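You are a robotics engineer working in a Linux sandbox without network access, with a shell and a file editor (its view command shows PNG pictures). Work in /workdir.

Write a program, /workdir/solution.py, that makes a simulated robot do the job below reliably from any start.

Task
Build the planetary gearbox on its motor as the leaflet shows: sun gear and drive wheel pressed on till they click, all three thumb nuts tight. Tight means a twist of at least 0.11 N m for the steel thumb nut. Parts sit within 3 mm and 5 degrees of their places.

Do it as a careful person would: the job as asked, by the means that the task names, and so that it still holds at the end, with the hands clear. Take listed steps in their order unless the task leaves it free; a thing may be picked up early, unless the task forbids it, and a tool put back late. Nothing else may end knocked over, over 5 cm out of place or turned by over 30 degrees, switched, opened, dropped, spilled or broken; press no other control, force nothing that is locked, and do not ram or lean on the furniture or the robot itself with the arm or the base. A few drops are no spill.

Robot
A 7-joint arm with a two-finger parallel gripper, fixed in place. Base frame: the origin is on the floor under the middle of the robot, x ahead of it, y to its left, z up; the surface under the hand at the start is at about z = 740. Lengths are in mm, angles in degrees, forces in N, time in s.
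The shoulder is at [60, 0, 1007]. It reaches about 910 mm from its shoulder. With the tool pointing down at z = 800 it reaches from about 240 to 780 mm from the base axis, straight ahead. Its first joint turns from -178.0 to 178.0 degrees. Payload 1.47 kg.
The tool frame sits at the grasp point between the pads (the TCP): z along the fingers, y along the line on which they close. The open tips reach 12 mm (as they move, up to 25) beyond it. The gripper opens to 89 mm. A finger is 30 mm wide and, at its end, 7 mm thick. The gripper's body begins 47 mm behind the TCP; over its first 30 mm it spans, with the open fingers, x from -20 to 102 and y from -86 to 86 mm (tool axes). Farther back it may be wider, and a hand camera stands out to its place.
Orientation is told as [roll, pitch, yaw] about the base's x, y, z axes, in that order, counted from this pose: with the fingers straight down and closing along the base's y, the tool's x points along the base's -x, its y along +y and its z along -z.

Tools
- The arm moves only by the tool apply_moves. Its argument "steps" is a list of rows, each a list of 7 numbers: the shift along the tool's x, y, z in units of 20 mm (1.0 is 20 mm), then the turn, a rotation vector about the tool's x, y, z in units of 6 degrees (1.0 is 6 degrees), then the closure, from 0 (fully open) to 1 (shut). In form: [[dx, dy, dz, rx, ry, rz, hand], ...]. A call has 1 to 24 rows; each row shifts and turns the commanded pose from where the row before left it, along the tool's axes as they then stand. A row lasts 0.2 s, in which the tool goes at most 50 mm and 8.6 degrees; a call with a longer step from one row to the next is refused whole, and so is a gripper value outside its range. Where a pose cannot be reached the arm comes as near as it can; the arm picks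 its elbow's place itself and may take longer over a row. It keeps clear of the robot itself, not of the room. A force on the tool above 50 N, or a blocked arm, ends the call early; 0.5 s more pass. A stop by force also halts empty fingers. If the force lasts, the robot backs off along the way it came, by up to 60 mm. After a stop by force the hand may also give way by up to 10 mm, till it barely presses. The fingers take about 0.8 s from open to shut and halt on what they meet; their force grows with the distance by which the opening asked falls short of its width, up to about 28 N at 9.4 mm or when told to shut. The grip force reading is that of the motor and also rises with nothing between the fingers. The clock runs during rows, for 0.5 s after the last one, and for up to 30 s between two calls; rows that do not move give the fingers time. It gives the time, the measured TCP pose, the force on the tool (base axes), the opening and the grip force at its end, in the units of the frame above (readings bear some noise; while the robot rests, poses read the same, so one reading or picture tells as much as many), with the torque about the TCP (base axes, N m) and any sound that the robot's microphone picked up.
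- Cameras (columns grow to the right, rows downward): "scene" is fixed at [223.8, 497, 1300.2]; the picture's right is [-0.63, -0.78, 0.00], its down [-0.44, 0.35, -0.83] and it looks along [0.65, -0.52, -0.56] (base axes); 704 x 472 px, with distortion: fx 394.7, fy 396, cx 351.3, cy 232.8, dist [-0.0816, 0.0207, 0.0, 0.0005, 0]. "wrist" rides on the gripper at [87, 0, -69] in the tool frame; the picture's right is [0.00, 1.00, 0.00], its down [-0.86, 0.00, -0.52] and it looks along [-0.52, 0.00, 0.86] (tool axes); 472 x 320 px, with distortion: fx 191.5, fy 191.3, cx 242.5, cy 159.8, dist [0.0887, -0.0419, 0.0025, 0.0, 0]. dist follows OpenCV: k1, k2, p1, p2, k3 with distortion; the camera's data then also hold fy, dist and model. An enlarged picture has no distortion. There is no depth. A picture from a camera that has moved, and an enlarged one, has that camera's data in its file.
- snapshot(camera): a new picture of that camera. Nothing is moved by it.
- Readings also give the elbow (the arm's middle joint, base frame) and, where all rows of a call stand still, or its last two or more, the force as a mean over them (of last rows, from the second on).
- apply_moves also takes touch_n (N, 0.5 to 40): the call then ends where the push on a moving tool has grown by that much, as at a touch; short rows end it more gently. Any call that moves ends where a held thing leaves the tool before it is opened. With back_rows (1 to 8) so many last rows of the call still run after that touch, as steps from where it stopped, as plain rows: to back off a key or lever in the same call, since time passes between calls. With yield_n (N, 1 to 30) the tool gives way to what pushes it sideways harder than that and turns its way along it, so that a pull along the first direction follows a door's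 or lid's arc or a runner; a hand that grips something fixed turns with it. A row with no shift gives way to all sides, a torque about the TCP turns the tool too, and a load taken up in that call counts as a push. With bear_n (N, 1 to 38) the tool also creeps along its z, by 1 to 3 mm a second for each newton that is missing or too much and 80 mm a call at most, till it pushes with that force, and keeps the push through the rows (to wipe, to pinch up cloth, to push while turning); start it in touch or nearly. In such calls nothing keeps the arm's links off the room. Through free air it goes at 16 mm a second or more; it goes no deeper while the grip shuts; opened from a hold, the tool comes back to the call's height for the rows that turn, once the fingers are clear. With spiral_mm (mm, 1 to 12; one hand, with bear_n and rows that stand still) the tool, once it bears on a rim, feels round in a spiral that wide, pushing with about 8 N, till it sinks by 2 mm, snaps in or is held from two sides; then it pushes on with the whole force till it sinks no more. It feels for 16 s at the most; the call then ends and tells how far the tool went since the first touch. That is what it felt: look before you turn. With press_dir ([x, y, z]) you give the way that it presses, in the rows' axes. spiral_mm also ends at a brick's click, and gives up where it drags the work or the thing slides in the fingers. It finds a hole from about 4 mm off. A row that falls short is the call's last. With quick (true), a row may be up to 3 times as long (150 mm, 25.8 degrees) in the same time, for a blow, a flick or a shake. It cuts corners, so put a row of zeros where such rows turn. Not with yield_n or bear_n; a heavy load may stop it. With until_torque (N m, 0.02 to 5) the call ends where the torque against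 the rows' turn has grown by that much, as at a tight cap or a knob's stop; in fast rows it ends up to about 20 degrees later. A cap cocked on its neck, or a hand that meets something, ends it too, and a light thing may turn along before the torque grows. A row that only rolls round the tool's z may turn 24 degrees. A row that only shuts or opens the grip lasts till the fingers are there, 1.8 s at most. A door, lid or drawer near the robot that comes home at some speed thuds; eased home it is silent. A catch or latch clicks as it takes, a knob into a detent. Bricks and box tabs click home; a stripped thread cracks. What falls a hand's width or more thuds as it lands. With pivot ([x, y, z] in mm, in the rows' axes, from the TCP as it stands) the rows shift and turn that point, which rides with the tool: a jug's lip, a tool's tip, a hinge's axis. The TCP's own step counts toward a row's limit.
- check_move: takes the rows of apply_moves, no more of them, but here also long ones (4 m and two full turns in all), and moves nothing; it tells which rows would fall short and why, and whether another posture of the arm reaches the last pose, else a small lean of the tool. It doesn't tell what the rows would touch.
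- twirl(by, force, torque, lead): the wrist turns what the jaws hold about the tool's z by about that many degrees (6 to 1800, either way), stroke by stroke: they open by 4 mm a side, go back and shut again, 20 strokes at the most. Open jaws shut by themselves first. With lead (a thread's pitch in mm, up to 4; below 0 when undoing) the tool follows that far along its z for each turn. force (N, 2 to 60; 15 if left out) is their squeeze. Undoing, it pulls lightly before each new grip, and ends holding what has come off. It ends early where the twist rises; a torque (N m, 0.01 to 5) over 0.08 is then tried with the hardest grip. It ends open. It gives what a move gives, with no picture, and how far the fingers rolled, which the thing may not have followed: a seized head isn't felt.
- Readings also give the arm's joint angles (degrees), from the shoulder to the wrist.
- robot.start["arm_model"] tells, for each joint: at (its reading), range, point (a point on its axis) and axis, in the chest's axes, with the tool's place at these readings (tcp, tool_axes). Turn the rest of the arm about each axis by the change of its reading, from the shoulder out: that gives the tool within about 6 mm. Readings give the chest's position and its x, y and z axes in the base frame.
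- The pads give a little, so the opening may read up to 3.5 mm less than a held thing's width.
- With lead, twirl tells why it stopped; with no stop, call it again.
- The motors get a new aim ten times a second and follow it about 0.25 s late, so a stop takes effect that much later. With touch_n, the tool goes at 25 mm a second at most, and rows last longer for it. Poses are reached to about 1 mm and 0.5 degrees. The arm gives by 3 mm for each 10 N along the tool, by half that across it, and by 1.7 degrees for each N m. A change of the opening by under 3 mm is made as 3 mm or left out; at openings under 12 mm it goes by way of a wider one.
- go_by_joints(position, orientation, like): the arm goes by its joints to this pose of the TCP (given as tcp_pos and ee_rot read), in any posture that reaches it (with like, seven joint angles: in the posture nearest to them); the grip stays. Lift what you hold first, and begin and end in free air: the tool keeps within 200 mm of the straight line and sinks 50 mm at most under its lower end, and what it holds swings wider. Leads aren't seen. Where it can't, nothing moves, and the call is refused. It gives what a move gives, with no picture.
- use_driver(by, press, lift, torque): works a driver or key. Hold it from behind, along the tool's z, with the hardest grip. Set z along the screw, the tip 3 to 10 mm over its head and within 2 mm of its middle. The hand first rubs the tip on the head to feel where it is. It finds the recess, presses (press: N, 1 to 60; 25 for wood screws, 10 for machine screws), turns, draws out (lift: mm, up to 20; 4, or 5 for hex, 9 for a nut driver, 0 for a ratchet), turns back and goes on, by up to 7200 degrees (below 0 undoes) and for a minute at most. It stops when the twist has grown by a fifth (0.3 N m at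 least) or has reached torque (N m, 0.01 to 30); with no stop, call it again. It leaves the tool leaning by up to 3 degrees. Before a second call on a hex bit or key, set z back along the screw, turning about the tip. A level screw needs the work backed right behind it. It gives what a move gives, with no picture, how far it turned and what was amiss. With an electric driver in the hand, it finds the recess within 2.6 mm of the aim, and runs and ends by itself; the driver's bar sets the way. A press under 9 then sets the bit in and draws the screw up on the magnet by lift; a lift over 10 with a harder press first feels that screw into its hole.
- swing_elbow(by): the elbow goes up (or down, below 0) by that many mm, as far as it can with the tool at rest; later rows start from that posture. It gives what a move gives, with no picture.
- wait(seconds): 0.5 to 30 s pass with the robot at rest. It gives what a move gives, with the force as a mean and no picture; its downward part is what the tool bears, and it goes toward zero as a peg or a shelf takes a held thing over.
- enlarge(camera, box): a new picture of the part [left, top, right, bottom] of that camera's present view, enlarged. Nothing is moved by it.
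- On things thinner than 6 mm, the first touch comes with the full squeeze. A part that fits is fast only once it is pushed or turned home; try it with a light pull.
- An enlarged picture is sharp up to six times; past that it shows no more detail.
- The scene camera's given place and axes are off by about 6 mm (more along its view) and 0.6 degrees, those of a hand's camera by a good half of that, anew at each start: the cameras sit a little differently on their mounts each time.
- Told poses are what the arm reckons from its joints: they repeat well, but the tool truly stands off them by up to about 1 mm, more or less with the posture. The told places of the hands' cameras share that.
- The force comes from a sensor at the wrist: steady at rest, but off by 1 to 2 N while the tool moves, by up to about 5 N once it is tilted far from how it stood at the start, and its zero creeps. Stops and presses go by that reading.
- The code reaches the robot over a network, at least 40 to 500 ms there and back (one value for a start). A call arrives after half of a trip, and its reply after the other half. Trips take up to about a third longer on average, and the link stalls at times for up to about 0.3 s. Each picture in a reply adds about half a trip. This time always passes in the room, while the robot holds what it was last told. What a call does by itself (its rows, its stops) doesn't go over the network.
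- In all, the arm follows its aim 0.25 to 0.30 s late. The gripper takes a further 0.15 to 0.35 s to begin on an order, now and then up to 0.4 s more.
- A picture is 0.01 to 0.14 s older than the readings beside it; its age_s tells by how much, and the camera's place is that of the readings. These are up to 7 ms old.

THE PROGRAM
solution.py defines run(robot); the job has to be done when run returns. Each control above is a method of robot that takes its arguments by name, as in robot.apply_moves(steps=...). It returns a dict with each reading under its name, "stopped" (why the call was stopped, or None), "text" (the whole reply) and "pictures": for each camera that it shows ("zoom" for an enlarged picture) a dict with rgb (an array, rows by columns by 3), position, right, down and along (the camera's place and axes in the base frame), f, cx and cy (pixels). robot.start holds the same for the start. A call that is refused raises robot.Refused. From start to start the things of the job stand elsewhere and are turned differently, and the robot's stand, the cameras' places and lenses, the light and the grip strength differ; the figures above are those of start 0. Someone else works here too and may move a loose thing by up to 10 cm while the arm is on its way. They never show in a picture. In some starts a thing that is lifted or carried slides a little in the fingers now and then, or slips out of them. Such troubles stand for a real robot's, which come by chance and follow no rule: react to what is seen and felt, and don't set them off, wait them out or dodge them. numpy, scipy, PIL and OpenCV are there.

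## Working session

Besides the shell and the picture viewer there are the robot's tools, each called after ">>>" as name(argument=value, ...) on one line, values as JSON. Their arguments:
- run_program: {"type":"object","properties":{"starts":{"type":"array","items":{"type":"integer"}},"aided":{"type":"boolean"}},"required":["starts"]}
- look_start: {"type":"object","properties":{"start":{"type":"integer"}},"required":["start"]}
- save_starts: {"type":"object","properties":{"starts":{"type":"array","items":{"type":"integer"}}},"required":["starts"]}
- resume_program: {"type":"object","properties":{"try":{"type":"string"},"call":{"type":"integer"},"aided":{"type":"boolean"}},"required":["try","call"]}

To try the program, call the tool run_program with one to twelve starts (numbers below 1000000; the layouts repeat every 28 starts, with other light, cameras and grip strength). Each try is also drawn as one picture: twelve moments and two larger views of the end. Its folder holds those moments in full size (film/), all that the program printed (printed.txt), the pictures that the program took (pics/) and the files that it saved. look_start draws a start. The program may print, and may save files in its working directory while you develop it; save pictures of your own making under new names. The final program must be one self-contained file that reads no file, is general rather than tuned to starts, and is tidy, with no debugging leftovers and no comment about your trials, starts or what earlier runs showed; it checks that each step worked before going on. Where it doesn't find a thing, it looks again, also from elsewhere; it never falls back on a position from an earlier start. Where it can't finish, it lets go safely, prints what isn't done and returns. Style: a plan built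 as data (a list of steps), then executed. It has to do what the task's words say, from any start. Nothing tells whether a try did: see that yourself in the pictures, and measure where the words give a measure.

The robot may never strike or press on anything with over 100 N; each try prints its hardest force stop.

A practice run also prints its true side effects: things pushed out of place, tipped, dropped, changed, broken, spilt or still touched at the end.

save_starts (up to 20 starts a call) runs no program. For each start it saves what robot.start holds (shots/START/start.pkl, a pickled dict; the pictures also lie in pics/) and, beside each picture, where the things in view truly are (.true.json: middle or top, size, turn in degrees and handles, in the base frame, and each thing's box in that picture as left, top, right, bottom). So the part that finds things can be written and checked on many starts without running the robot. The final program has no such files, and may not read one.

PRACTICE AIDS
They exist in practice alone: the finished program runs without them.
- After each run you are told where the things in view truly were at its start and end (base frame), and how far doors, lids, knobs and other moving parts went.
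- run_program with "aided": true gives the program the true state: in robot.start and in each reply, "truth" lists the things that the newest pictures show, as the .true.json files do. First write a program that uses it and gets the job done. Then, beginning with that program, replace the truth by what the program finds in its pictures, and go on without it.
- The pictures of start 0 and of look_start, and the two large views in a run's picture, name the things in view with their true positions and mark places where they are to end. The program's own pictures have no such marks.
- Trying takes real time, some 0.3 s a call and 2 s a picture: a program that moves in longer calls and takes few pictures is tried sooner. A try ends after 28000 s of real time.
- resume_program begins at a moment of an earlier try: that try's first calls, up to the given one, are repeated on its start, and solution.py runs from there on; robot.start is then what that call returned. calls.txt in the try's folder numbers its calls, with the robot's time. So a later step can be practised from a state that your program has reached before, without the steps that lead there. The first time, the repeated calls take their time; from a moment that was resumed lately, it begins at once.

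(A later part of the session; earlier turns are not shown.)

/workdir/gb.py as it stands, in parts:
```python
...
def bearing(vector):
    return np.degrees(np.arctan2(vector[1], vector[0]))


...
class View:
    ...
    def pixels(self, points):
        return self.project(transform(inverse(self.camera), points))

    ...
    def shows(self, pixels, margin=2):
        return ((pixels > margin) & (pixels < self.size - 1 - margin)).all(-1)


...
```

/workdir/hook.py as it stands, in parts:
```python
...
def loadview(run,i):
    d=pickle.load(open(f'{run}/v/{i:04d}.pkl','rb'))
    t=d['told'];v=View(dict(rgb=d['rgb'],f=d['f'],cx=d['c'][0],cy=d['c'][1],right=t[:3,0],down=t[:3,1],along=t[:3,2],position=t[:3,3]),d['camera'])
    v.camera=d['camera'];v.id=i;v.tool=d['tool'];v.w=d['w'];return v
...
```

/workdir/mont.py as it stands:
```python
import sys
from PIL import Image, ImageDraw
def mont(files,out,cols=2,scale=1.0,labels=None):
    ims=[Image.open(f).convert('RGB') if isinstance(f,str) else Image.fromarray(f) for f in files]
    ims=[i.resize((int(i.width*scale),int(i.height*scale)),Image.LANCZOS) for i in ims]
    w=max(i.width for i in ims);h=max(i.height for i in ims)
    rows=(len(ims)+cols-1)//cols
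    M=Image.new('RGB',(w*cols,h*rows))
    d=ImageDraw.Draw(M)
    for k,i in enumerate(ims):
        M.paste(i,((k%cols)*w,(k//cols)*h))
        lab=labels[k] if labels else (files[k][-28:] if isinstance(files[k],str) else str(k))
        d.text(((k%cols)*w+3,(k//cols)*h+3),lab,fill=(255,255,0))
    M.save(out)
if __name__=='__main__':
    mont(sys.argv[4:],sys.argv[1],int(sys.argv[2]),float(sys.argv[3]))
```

>>> run_program(starts=[179,180,181,182,184,185,186,187], aided=true)

```text
start 179: the program ran to its end; ended at 1505 s after 735 calls; force stops 0; side effects: none; picture: runs/021_start179/film.png
truly, at the start (base frame, mm): planet carrier middle [712.0, -155.0, 754.0], turned 78.0 degrees; planet gear middle [726.0, -58.0, 749.0], turned 58.0 degrees; planet gear middle [813.0, 15.0, 749.0], turned 18.0 degrees; planet gear middle [543.0, 197.0, 749.0], turned 49.0 degrees; ring gear middle [798.0, 216.0, 754.0], turned -150.0 degrees; output carrier middle [691.0, 206.0, 758.0], turned 105.0 degrees; gearbox cover middle [626.0, -216.0, 747.0], turned -176.0 degrees; output bearing middle [781.0, -156.0, 743.0], turned 80.0 degrees; sun gear middle [635.0, 213.0, 745.0], turned -9.0 degrees; steel thumb nut middle [717.0, 129.0, 748.0], turned -59.0 degrees; steel thumb nut middle [674.0, -74.0, 748.0], turned 137.0 degrees; steel thumb nut middle [859.0, 330.0, 748.0], turned -95.0 degrees; filament drive wheel middle [570.0, 9.0, 749.0], turned 160.0 degrees
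truly, at the end (base frame, mm): ring gear middle [694.0, 44.0, 802.0], turned 150.0 degrees; output carrier middle [697.0, 50.0, 828.0], turned -89.0 degrees; gearbox cover middle [705.0, 51.0, 824.0], turned -90.0 degrees; output bearing middle [697.0, 50.0, 829.0], turned 98.0 degrees; steel thumb nut middle [679.0, 81.0, 830.0], turned -123.0 degrees; steel thumb nut middle [732.0, 50.0, 830.0], turned 54.0 degrees; steel thumb nut middle [679.0, 20.0, 830.0], turned -129.0 degrees; filament drive wheel middle [697.0, 50.0, 842.0], turned 164.0 degrees
FORCE planet gear r 47
DROP planet gear [('[37 -82 8]', 111)]
TURNED planet gear 84
FORCE planet gear r 66
DROP planet gear [('[51 116 13]', 52)]
SLID ring gear
FORCE output carrier r 62
DROP output carrier [('[0 137 18]', 0)]
SLID output carrier
DROP output carrier [('[-133 110 12]', 119)]
TURNED output carrier 84
SLID gearbox cover
FORCE steel thumb nut r 87
DROP steel thumb nut [('[36 -222 8]', 180)]
SLID steel thumb nut
NOGRASP steel thumb nut [-36 49 -40] 90
NOGRASP steel thumb nut [53 21 -40] 70
TURNED steel thumb nut -72
TURNED steel thumb nut 70
FORCE drive wheel r 60
DROP drive wheel [('[-99 -15 9]', 0)]
done

start 180: the program ran to its end; ended at 586 s after 285 calls; force stops 0; side effects: none; picture: runs/021_start180/film.png
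truly, at the start (base frame, mm): planet carrier middle [691.0, 254.0, 754.0], turned 101.0 degrees; planet gear middle [552.0, 7.0, 749.0], turned -96.0 degrees; planet gear middle [743.0, 302.0, 749.0], turned -23.0 degrees; planet gear middle [727.0, 146.0, 749.0], turned -96.0 degrees; ring gear middle [722.0, -124.0, 754.0], turned -94.0 degrees; output carrier middle [700.0, -275.0, 758.0], turned 29.0 degrees; gearbox cover middle [523.0, -197.0, 747.0], turned 9.0 degrees; output bearing middle [631.0, 184.0, 743.0], turned 92.0 degrees; sun gear middle [505.0, -114.0, 745.0], turned 101.0 degrees; steel thumb nut middle [587.0, 225.0, 748.0], turned -124.0 degrees; steel thumb nut middle [589.0, 135.0, 748.0], turned 98.0 degrees; steel thumb nut middle [568.0, -61.0, 748.0], turned -15.0 degrees; filament drive wheel middle [796.0, -63.0, 749.0], turned -84.0 degrees
truly, at the end (base frame, mm): planet carrier middle [647.0, 50.0, 802.0], turned 34.0 degrees; planet gear middle [662.0, 51.0, 801.0], turned -68.0 degrees; planet gear middle [624.0, -54.0, 749.0], turned -180.0 degrees; planet gear middle [638.0, 63.0, 801.0], turned -159.0 degrees; ring gear middle [722.0, -124.0, 754.0], turned -94.0 degrees; output carrier middle [700.0, -275.0, 758.0], turned 29.0 degrees; gearbox cover middle [523.0, -197.0, 747.0], turned 9.0 degrees; output bearing middle [631.0, 184.0, 743.0], turned 92.0 degrees; sun gear middle [647.0, 50.0, 797.0], turned 119.0 degrees; steel thumb nut middle [587.0, 225.0, 748.0], turned -124.0 degrees; steel thumb nut middle [589.0, 135.0, 748.0], turned 98.0 degrees; steel thumb nut middle [568.0, -61.0, 748.0], turned -15.0 degrees; filament drive wheel middle [796.0, -63.0, 749.0], turned -84.0 degrees; leaflet middle [954.0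, 59.0, 873.0], turned -86.0 degrees
FORCE planet gear r 90
DROP planet gear [('[-110 -103 8]', 110)]
TURNED planet gear 62
TURNED planet gear -84
MISSED planet gear
FORCE planet gear r 57
DROP planet gear [('[-23 -105 9]', 90)]
NOGRASP planet gear [-26 39 -39] 90
TROUBLE IndexError('list index out of range')

start 181: the program ran to its end; ended at 1599 s after 661 calls; force stops 0; side effects: none; picture: runs/021_start181/film.png
truly, at the start (base frame, mm): planet carrier middle [710.0, 188.0, 754.0], turned -152.0 degrees; planet gear middle [634.0, 325.0, 749.0], turned -127.0 degrees; planet gear middle [509.0, 141.0, 749.0], turned 81.0 degrees; planet gear middle [560.0, 145.0, 749.0], turned 142.0 degrees; ring gear middle [549.0, -58.0, 754.0], turned -144.0 degrees; output carrier middle [511.0, -191.0, 758.0], turned -147.0 degrees; gearbox cover middle [735.0, -84.0, 747.0], turned 169.0 degrees; output bearing middle [603.0, -212.0, 743.0], turned 6.0 degrees; sun gear middle [802.0, 188.0, 745.0], turned -110.0 degrees; steel thumb nut middle [597.0, 52.0, 748.0], turned 60.0 degrees; steel thumb nut middle [570.0, 192.0, 748.0], turned 71.0 degrees; steel thumb nut middle [736.0, 32.0, 748.0], turned -153.0 degrees; filament drive wheel middle [662.0, -21.0, 749.0], turned 108.0 degrees
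truly, at the end (base frame, mm): planet carrier middle [647.0, 101.0, 802.0], turned 150.0 degrees; planet gear middle [662.0, 100.0, 801.0], turned -167.0 degrees; planet gear middle [616.0, 120.0, 754.0], turned 5.0 degrees; planet gear middle [640.0, 114.0, 801.0], turned 76.0 degrees; ring gear middle [549.0, -58.0, 754.0], turned -144.0 degrees; output carrier middle [511.0, -191.0, 758.0], turned -147.0 degrees; gearbox cover middle [735.0, -84.0, 747.0], turned 169.0 degrees; output bearing middle [603.0, -212.0, 743.0], turned 6.0 degrees; sun gear middle [647.0, 100.0, 797.0], turned -150.0 degrees; steel thumb nut middle [597.0, 52.0, 748.0], turned 60.0 degrees; steel thumb nut middle [570.0, 192.0, 748.0], turned 71.0 degrees; steel thumb nut middle [736.0, 32.0, 748.0], turned -153.0 degrees; filament drive wheel middle [662.0, -21.0, 749.0], turned 108.0 degrees
FORCE planet gear r 51
DROP planet gear [('[-113 26 9]', 90)]
FORCE planet gear r 54
DROP planet gear [('[-32 21 14]', 0)]
TURNED planet gear 50
TROUBLE Trouble('no planet gear was found')

start 182: the program ran to its end; ended at 1024 s after 527 calls; force stops 0; side effects: none; picture: runs/021_start182/film.png
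truly, at the start (base frame, mm): planet carrier middle [526.0, 194.0, 754.0], turned -106.0 degrees; planet gear middle [768.0, 137.0, 749.0], turned 178.0 degrees; planet gear middle [424.0, 319.0, 749.0], turned -98.0 degrees; planet gear middle [400.0, 208.0, 749.0], turned 52.0 degrees; ring gear middle [623.0, 227.0, 754.0], turned -12.0 degrees; output carrier middle [531.0, -187.0, 758.0], turned -144.0 degrees; gearbox cover middle [483.0, 6.0, 747.0], turned -66.0 degrees; output bearing middle [680.0, 115.0, 743.0], turned 85.0 degrees; sun gear middle [518.0, 110.0, 745.0], turned 12.0 degrees; steel thumb nut middle [632.0, 316.0, 748.0], turned 146.0 degrees; steel thumb nut middle [711.0, 215.0, 748.0], turned 136.0 degrees; steel thumb nut middle [498.0, 323.0, 748.0], turned -67.0 degrees; filament drive wheel middle [685.0, -27.0, 749.0], turned -11.0 degrees; motor strap middle [557.0, -355.0, 744.0], turned -95.0 degrees; lift motor middle [542.0, -435.0, 770.0], turned -84.0 degrees; shaft coupler middle [642.0, -335.0, 752.0], turned 90.0 degrees
truly, at the end (base frame, mm): ring gear middle [605.0, 100.0, 802.0], turned -90.0 degrees; output carrier middle [597.0, 100.0, 828.0], turned -97.0 degrees; gearbox cover middle [604.0, 101.0, 824.0], turned -90.0 degrees; output bearing middle [597.0, 100.0, 829.0], turned 51.0 degrees; steel thumb nut middle [579.0, 69.0, 830.0], turned -134.0 degrees; steel thumb nut middle [633.0, 100.0, 830.0], turned 73.0 degrees; steel thumb nut middle [579.0, 131.0, 830.0], turned -101.0 degrees; filament drive wheel middle [597.0, 100.0, 842.0], turned 55.0 degrees; leaflet middle [902.0, 98.0, 873.0], turned -89.0 degrees
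FORCE planet gear r 59
DROP planet gear [('[10 -107 9]', 0)]
FORCE planet gear r 28
DROP planet gear [('[77 -37 8]', 110)]
TURNED planet gear 84
FORCE output carrier r 81
DROP output carrier [('[-4 -80 18]', 0)]
FORCE steel thumb nut r 84
DROP steel thumb nut [('[32 115 9]', 90)]
TURNED steel thumb nut 50
TURNED steel thumb nut 70
FORCE drive wheel r 85
DROP drive wheel [('[71 -153 9]', 0)]
done

start 184: the program ran to its end; ended at 156 s after 139 calls; force stops 0; side effects: none; picture: runs/021_start184/film.png
truly, at the start (base frame, mm): planet carrier middle [571.0, 232.0, 754.0], turned 125.0 degrees; planet gear middle [669.0, 37.0, 749.0], turned -38.0 degrees; planet gear middle [692.0, 79.0, 749.0], turned -21.0 degrees; planet gear middle [561.0, 292.0, 749.0], turned 154.0 degrees; ring gear middle [581.0, -126.0, 754.0], turned -108.0 degrees; output carrier middle [699.0, -331.0, 758.0], turned -44.0 degrees; gearbox cover middle [502.0, -3.0, 747.0], turned -136.0 degrees; output bearing middle [834.0, -218.0, 743.0], turned 102.0 degrees; sun gear middle [673.0, 257.0, 745.0], turned 77.0 degrees; steel thumb nut middle [501.0, 117.0, 748.0], turned -118.0 degrees; steel thumb nut middle [667.0, 121.0, 748.0], turned -100.0 degrees; steel thumb nut middle [686.0, -181.0, 748.0], turned 170.0 degrees; filament drive wheel middle [539.0, -230.0, 749.0], turned 82.0 degrees
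truly, at the end (base frame, mm): planet carrier middle [597.0, 0.0, 802.0], turned 152.0 degrees; planet gear middle [669.0, 37.0, 749.0], turned -38.0 degrees; planet gear middle [692.0, 79.0, 749.0], turned -21.0 degrees; planet gear middle [561.0, 292.0, 749.0], turned 154.0 degrees; ring gear middle [581.0, -126.0, 754.0], turned -108.0 degrees; output carrier middle [699.0, -331.0, 758.0], turned -44.0 degrees; gearbox cover middle [502.0, -3.0, 747.0], turned -136.0 degrees; output bearing middle [834.0, -218.0, 743.0], turned 102.0 degrees; sun gear middle [597.0, 0.0, 797.0], turned 120.0 degrees; steel thumb nut middle [501.0, 117.0, 748.0], turned -118.0 degrees; steel thumb nut middle [667.0, 121.0, 748.0], turned -100.0 degrees; steel thumb nut middle [686.0, -181.0, 748.0], turned 170.0 degrees; filament drive wheel middle [539.0, -230.0, 749.0], turned 82.0 degrees; leaflet middle [904.0, 103.0, 873.0], turned -93.0 degrees; shaft coupler middle [642.0, -435.0, 752.0], turned 90.0 degrees
FORCE sun gear r 68
DROP sun gear [('[47 85 5]', 180)]
TROUBLE Trouble('the sun gear did not click')

start 185: the program ran to its end; ended at 213 s after 182 calls; force stops 0; side effects: none; picture: runs/021_start185/film.png
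truly, at the start (base frame, mm): planet carrier middle [684.0, 271.0, 754.0], turned 153.0 degrees; planet gear middle [733.0, 117.0, 749.0], turned -129.0 degrees; planet gear middle [556.0, 315.0, 749.0], turned 163.0 degrees; planet gear middle [517.0, 190.0, 749.0], turned -50.0 degrees; ring gear middle [404.0, -32.0, 754.0], turned 97.0 degrees; output carrier middle [794.0, -164.0, 758.0], turned 68.0 degrees; gearbox cover middle [690.0, -78.0, 747.0], turned 179.0 degrees; output bearing middle [670.0, 193.0, 743.0], turned -132.0 degrees; sun gear middle [708.0, 328.0, 745.0], turned -27.0 degrees; steel thumb nut middle [680.0, -11.0, 748.0], turned 138.0 degrees; steel thumb nut middle [817.0, 313.0, 748.0], turned 64.0 degrees; steel thumb nut middle [623.0, 230.0, 748.0], turned 172.0 degrees; filament drive wheel middle [518.0, -45.0, 749.0], turned -99.0 degrees
truly, at the end (base frame, mm): planet carrier middle [647.0, 100.0, 802.0], turned 151.0 degrees; planet gear middle [733.0, 117.0, 749.0], turned -129.0 degrees; planet gear middle [556.0, 315.0, 749.0], turned 163.0 degrees; planet gear middle [517.0, 190.0, 749.0], turned -50.0 degrees; ring gear middle [404.0, -32.0, 754.0], turned 97.0 degrees; output carrier middle [794.0, -164.0, 758.0], turned 68.0 degrees; gearbox cover middle [690.0, -78.0, 747.0], turned 179.0 degrees; output bearing middle [670.0, 193.0, 743.0], turned -132.0 degrees; sun gear middle [647.0, 100.0, 797.0], turned -90.0 degrees; steel thumb nut middle [680.0, -11.0, 748.0], turned 138.0 degrees; steel thumb nut middle [817.0, 313.0, 748.0], turned 64.0 degrees; steel thumb nut middle [623.0, 230.0, 748.0], turned 172.0 degrees; filament drive wheel middle [518.0, -45.0, 749.0], turned -99.0 degrees; leaflet middle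 [965.0, 134.0, 873.0], turned -91.0 degrees
FORCE sun gear r 82
DROP sun gear [('[105 -100 5]', 180)]
TROUBLE Trouble('the sun gear did not click')

start 186: the program ran to its end; ended at 776 s after 668 calls; force stops 0; side effects: none; picture: runs/021_start186/film.png
truly, at the start (base frame, mm): planet carrier middle [565.0, 30.0, 754.0], turned 95.0 degrees; planet gear middle [646.0, 304.0, 749.0], turned 109.0 degrees; planet gear middle [525.0, -52.0, 749.0], turned 175.0 degrees; planet gear middle [542.0, 127.0, 749.0], turned -70.0 degrees; ring gear middle [732.0, -233.0, 754.0], turned 14.0 degrees; output carrier middle [606.0, -239.0, 758.0], turned -66.0 degrees; gearbox cover middle [593.0, -354.0, 747.0], turned -168.0 degrees; output bearing middle [591.0, -121.0, 743.0], turned -56.0 degrees; sun gear middle [570.0, -36.0, 745.0], turned -89.0 degrees; steel thumb nut middle [744.0, -105.0, 748.0], turned 60.0 degrees; steel thumb nut middle [738.0, 89.0, 748.0], turned 54.0 degrees; steel thumb nut middle [805.0, 16.0, 748.0], turned 179.0 degrees; filament drive wheel middle [756.0, -62.0, 749.0], turned 120.0 degrees; motor strap middle [607.0, -505.0, 744.0], turned -95.0 degrees
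truly, at the end (base frame, mm): planet carrier middle [647.0, -50.0, 802.0], turned 150.0 degrees; planet gear middle [646.0, 304.0, 749.0], turned 109.0 degrees; planet gear middle [525.0, -52.0, 749.0], turned 175.0 degrees; planet gear middle [542.0, 127.0, 749.0], turned -70.0 degrees; ring gear middle [732.0, -233.0, 754.0], turned 14.0 degrees; output carrier middle [606.0, -239.0, 758.0], turned -66.0 degrees; gearbox cover middle [593.0, -354.0, 747.0], turned -168.0 degrees; output bearing middle [591.0, -121.0, 743.0], turned -56.0 degrees; sun gear middle [612.0, -36.0, 750.0], turned 1.0 degrees; steel thumb nut middle [738.0, 89.0, 748.0], turned 54.0 degrees; steel thumb nut middle [805.0, 16.0, 748.0], turned 179.0 degrees; filament drive wheel middle [756.0, -62.0, 749.0], turned 120.0 degrees
FORCE sun gear r 38
DROP sun gear [('[-36 13 10]', 0)]
TROUBLE Trouble('no sun gear was found')

start 187: the program ran to its end; ended at 1055 s after 647 calls; force stops 0; side effects: none; picture: runs/021_start187/film.png
truly, at the start (base frame, mm): planet carrier middle [683.0, 215.0, 754.0], turned -150.0 degrees; planet gear middle [663.0, -63.0, 749.0], turned 26.0 degrees; planet gear middle [637.0, -19.0, 749.0], turned -120.0 degrees; planet gear middle [777.0, 315.0, 749.0], turned -138.0 degrees; ring gear middle [519.0, 45.0, 754.0], turned 115.0 degrees; output carrier middle [746.0, -142.0, 758.0], turned 35.0 degrees; gearbox cover middle [780.0, 27.0, 747.0], turned -162.0 degrees; output bearing middle [518.0, -149.0, 743.0], turned -43.0 degrees; sun gear middle [622.0, 374.0, 745.0], turned 62.0 degrees; steel thumb nut middle [719.0, 297.0, 748.0], turned 100.0 degrees; steel thumb nut middle [600.0, -78.0, 748.0], turned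 -91.0 degrees; steel thumb nut middle [770.0, 200.0, 748.0], turned 165.0 degrees; filament drive wheel middle [599.0, -153.0, 749.0], turned -37.0 degrees; motor strap middle [607.0, -355.0, 744.0], turned -95.0 degrees; lift motor middle [592.0, -435.0, 770.0], turned -84.0 degrees; shaft coupler middle [692.0, -335.0, 752.0], turned 90.0 degrees
truly, at the end (base frame, mm): ring gear middle [644.0, 94.0, 803.0], turned 150.0 degrees; output carrier middle [647.0, 100.0, 828.0], turned 30.0 degrees; gearbox cover middle [512.0, 58.0, 747.0], turned 115.0 degrees; output bearing middle [518.0, -149.0, 743.0], turned -43.0 degrees; steel thumb nut middle [719.0, 297.0, 748.0], turned 100.0 degrees; steel thumb nut middle [600.0, -78.0, 748.0], turned -91.0 degrees; steel thumb nut middle [770.0, 200.0, 748.0], turned 165.0 degrees; filament drive wheel middle [599.0, -153.0, 749.0], turned -37.0 degrees
FORCE planet carrier r 64
DROP planet carrier [('[23 89 14]', 0)]
FORCE planet gear r 25
DROP planet gear [('[74 175 8]', 90)]
TURNED planet gear 73
FORCE gearbox cover r 73
DROP gearbox cover [('[-135 -42 7]', 180)]
TROUBLE Trouble('no gearbox cover was found')
```

```bash
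cd /workdir; for s in 184 185; do awk '/^STEP 1 /,0' runs/021_start$s/log.txt | grep -v "^#" | cut -c1-140 | grep -v "q 0.[0-3]" | head -22; done;  awk '/^DROP gearbox/,0' runs/021_start187/log.txt | grep "search" | head -5;  awk '/^DROP sun/,0' runs/021_start186/log.txt | grep "search" | head -6
```

```text
STEP 1 sun gear
GRASP sun gear True tilt 0 swing 0 wrist 24
   search sun gear v[94] [673.18 256.90 740.42] yaw 17.3 lean 0 q 1.00 n 159
CONFIRM sun gear True True [673.2 256.9 745.4] lean 0 to -113 true [673.0, 257.0, 745.0] 0 77.0
   fit sun gear v[98] [673.99 256.17 740.43] yaw 17.1 lean 0 q 1.00 n 146 d[-0.04 0.05 -0.00] -0.1
GRIP sun gear [-11.16 -0.09 27.05] q 1.00 true [0.0 -0.3 -0.4] tilt 0
FORCE sun gear r 68
DROP sun gear from motor 11 z 129
TRUTH scene [('sun gear', [644.0, 85.0, 745.0], -95.0, 180)]
DROP sun gear [('[47 85 5]', 180)]
   search sun gear v[111] [643.18 82.81 743.10] yaw 25.3 lean 0 q 0.82 n 175
GRASP sun gear True tilt 0 swing 0 wrist 136
   search sun gear v[114] [644.56 84.95 740.42] yaw 25.0 lean 0 q 0.90 n 159
CONFIRM sun gear True True [644.6 85.0 745.4] lean 0 to 176 true [644.0, 85.0, 745.0] 180 -95.0
   fit sun gear v[117] [644.50 84.94 740.42] yaw 25.3 lean 0 q 0.88 n 145 d[-0.05 -0.01 -0.00] 0.3
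GRIP sun gear [-11.05 -0.05 26.80] q 0.88 true [-0.3 0.3 -0.6] tilt 180
   fit sun gear v[120] [596.17 -0.30 841.62] yaw -120.1 lean 0 q 0.91 n 145 d[0.06 0.04 -0.00] -0.2
HELD sun gear [-10.99 -0.09 26.80] q 0.91 true [-0.3 0.3 -0.9] tilt 180
   fit motor v[121] [596.71 0.26 788.22] yaw -0.2 lean 0 q 0.78 n 283 d[-0.21 0.14 -0.00] -0.1
GAP sun gear -0.14
PUSH sun gear 24.0 -0.38 False
PUSH sun gear 34.0 -0.68 False
STEP 1 sun gear
GRASP sun gear False tilt 12 swing 0 wrist 1
   search sun gear v[132] [708.03 327.58 740.42] yaw 1.9 lean 0 q 0.90 n 167
CONFIRM sun gear True True [708.0 327.6 745.4] lean 0 to -59 true [708.0, 328.0, 745.0] 0 -27.0
GRASP sun gear True tilt 0 swing 0 wrist 5
   search sun gear v[141] [585.37 -74.09 740.42] yaw 27.4 lean 0 q 0.96 n 159
CONFIRM sun gear True True [585.4 -74.1 745.4] lean 0 to -3 true [585.0, -73.0, 745.0] 0 -62.0
   fit sun gear v[144] [585.61 -74.34 740.42] yaw -32.7 lean 0 q 0.96 n 146 d[0.25 -0.07 -0.00] -0.1
GRIP sun gear [-11.07 0.08 26.98] q 0.96 true [-0.5 -0.1 -0.5] tilt 0
FORCE sun gear r 82
DROP sun gear from motor 12 z 129
TRUTH scene [('sun gear', [752.0, 0.0, 745.0], -120.0, 180)]
DROP sun gear [('[105 -100 5]', 180)]
   search sun gear v[156] [750.37 -0.57 742.14] yaw -0.3 lean 0 q 0.84 n 175
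GRASP sun gear True tilt -0 swing 0 wrist 89
   search sun gear v[158] [752.08 -1.13 740.42] yaw -0.1 lean 0 q 0.85 n 159
CONFIRM sun gear True True [752.1 -1.1 745.4] lean 0 to 103 true [752.0, 0.0, 745.0] 180 -120.0
   fit sun gear v[161] [751.93 -0.92 740.43] yaw -0.3 lean 0 q 0.85 n 146 d[0.13 0.21 -0.00] -0.2
GRIP sun gear [-10.97 0.14 27.22] q 0.85 true [-0.0 0.4 -0.1] tilt 180
   fit sun gear v[163] [647.26 99.68 842.31] yaw 29.8 lean 0 q 0.87 n 146 d[-0.01 0.04 -0.00] -0.0
HELD sun gear [-10.93 0.15 27.22] q 0.87 true [0.0 -0.2 -0.0] tilt 180
   fit motor v[164] [647.08 99.65 788.23] yaw -0.3 lean 0 q 0.55 n 282 d[0.07 -0.02 0.00] -0.2
   search sun gear v[116] none
   search sun gear v[117] none
   search sun gear v[118] [726.00 -193.40 749.27] yaw 119.6 lean 90 q 0.12 n 178
   search sun gear v[119] none
   search sun gear v[120] none
   search sun gear v[128] none
```

```bash
cd /workdir && cat > crop.py <<'E'
from hook import *
from mont import mont
def crops(items,half=14,px=300,cols=4,out='tmp/o.png',draw=None):
    ims=[];lab=[]
    for run,i,p in items:
        v=loadview('runs/'+run,i);c=v.pixels(np.array([p],float))[0];s=v.focal/np.linalg.norm(v.camera[:3,3]-p)
        k=px/2/(half*s);M=np.array([[k,0,px/2-k*c[0]],[0,k,px/2-k*c[1]]])
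        im=cv2.warpAffine((v.image**2).astype(np.uint8),M,(px,px),flags=cv2.INTER_CUBIC)
        if draw: draw(v,im,lambda P:v.pixels(np.asarray(P,float))@M[:,:2].T+M[:,2],(run,i,p))
        ims.append(im);lab.append(f'{run[-3:]} {i}')
    mont(ims,out,cols=cols,labels=lab)
E
python3 - <<'E'
from crop import *
crops([('021_start184',94,(673.2,256.9,747)),('021_start184',114,(644.6,85,747)),('021_start184',111,(644.6,85,747)),('021_start184',117,(644.6,85,747)),('021_start185',141,(585.4,-74.1,747)),('021_start185',158,(752.1,-1.1,747)),('021_start185',156,(752.1,-1.1,747)),('021_start185',132,(708,327.6,747))],half=12)
E
```

```text
(no output)
```

View /workdir/tmp/o.png

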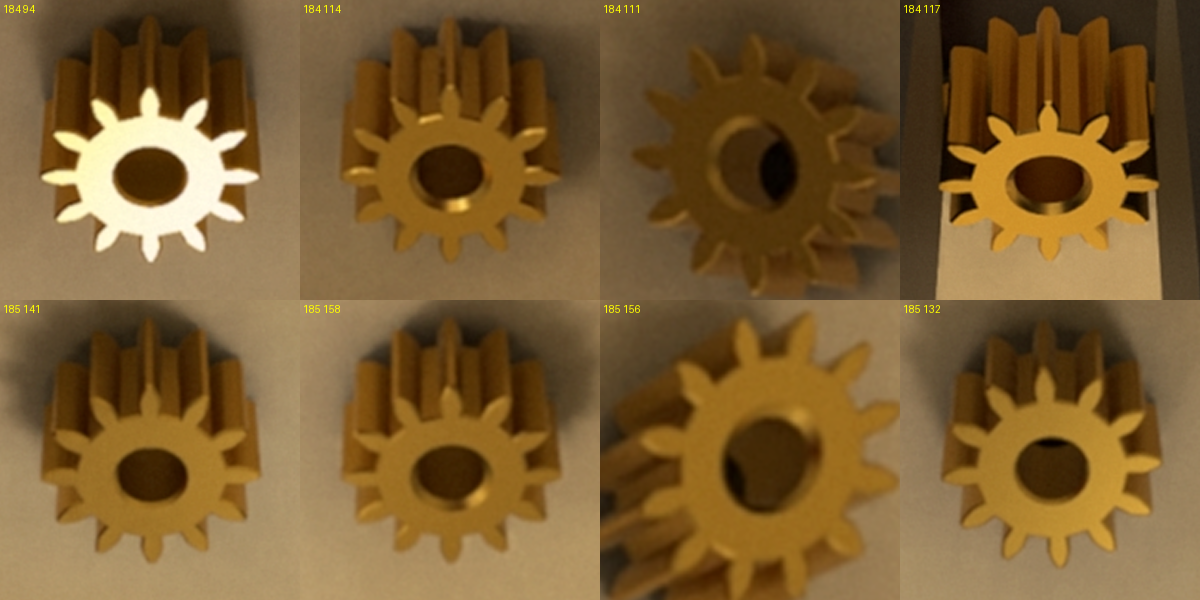

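```bash
cd /workdir && python3 - <<'E'
from crop import *
import glob
def best(run,p,first,n=4):
    out=[]
    for f in sorted(glob.glob(f'runs/{run}/v/*.pkl')):
        i=int(f[-8:-4])
        if i<first: continue
        v=loadview('runs/'+run,i);c=v.pixels(np.array([p],float))
        if v.shows(c,30)[0]:
            e=v.camera[:3,3]-p;out.append((i,round(v.focal/np.linalg.norm(e),1),int(bearing(e)),int(np.degrees(np.arctan2(np.hypot(*e[:2]),e[2])))))
    return out
print(best('021_start186',np.array((612,-36,752.)),105)[:14])
L=open('runs/021_start181/log.txt').read().split('\n');k=[i for i,l in enumerate(L) if l.startswith('DROP planet gear [')][1];print(L[k+1][:30])
print(best('021_start181',np.array((616,120,754.)),int(L[k+1].split()[0][1:]))[:14])
E
```

```text
[(114, np.float64(2.1), -12, 12), (123, np.float64(1.9), -34, 3), (135, np.float64(1.7), -18, 5), (157, np.float64(1.2), -110, 49), (166, np.float64(1.2), 102, 48), (222, np.float64(2.1), -13, 11), (231, np.float64(1.9), -33, 2), (242, np.float64(1.7), -16, 5), (265, np.float64(1.2), 102, 48), (271, np.float64(1.2), -110, 49), (335, np.float64(2.9), 84, 27), (344, np.float64(1.6), 90, 29), (351, np.float64(1.6), -99, 31), (366, np.float64(2.9), -93, 29)]
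#141 t288 mv2  P[641.9 111.0 8
[(148, np.float64(2.2), -5, 8), (158, np.float64(1.9), -83, 2), (170, np.float64(1.7), -18, 3), (172, np.float64(3.3), -18, 3), (196, np.float64(4.2), -43, 30), (202, np.float64(5.2), -44, 30), (203, np.float64(4.2), -44, 30), (204, np.float64(5.2), -44, 30), (214, np.float64(2.0), -21, 27), (222, np.float64(1.9), -81, 11), (232, np.float64(1.7), -63, 11), (246, np.float64(2.0), -14, 26), (253, np.float64(1.9), -80, 8), (264, np.float64(1.7), -56, 8)]
```

```bash
cd /workdir && python3 - <<'E'
from crop import *
M={'021_start186':(647,-50),'021_start181':(647,100.4)}
def draw(v,im,pix,it):
    m=np.array([*M[it[0]],0])
    for h,z,c in ((46,746,(0,255,0)),(21,752,(255,0,0)),(28,752,(0,255,255))):
        for sx in(-1,1):
            for sy in (-1,1): cv2.circle(im,tuple(int(x) for x in pix([m+(sx*h,sy*h,z)])[0]),2,c,-1)
crops([('021_start186',114,(630,-45,752)),('021_start186',157,(630,-45,752)),('021_start186',335,(630,-45,752)),('021_start186',366,(630,-45,752)),('021_start181',158,(630,105,752)),('021_start181',253,(630,105,752))],half=65,px=420,cols=3,draw=draw)
E
```

```text
(no output)
```

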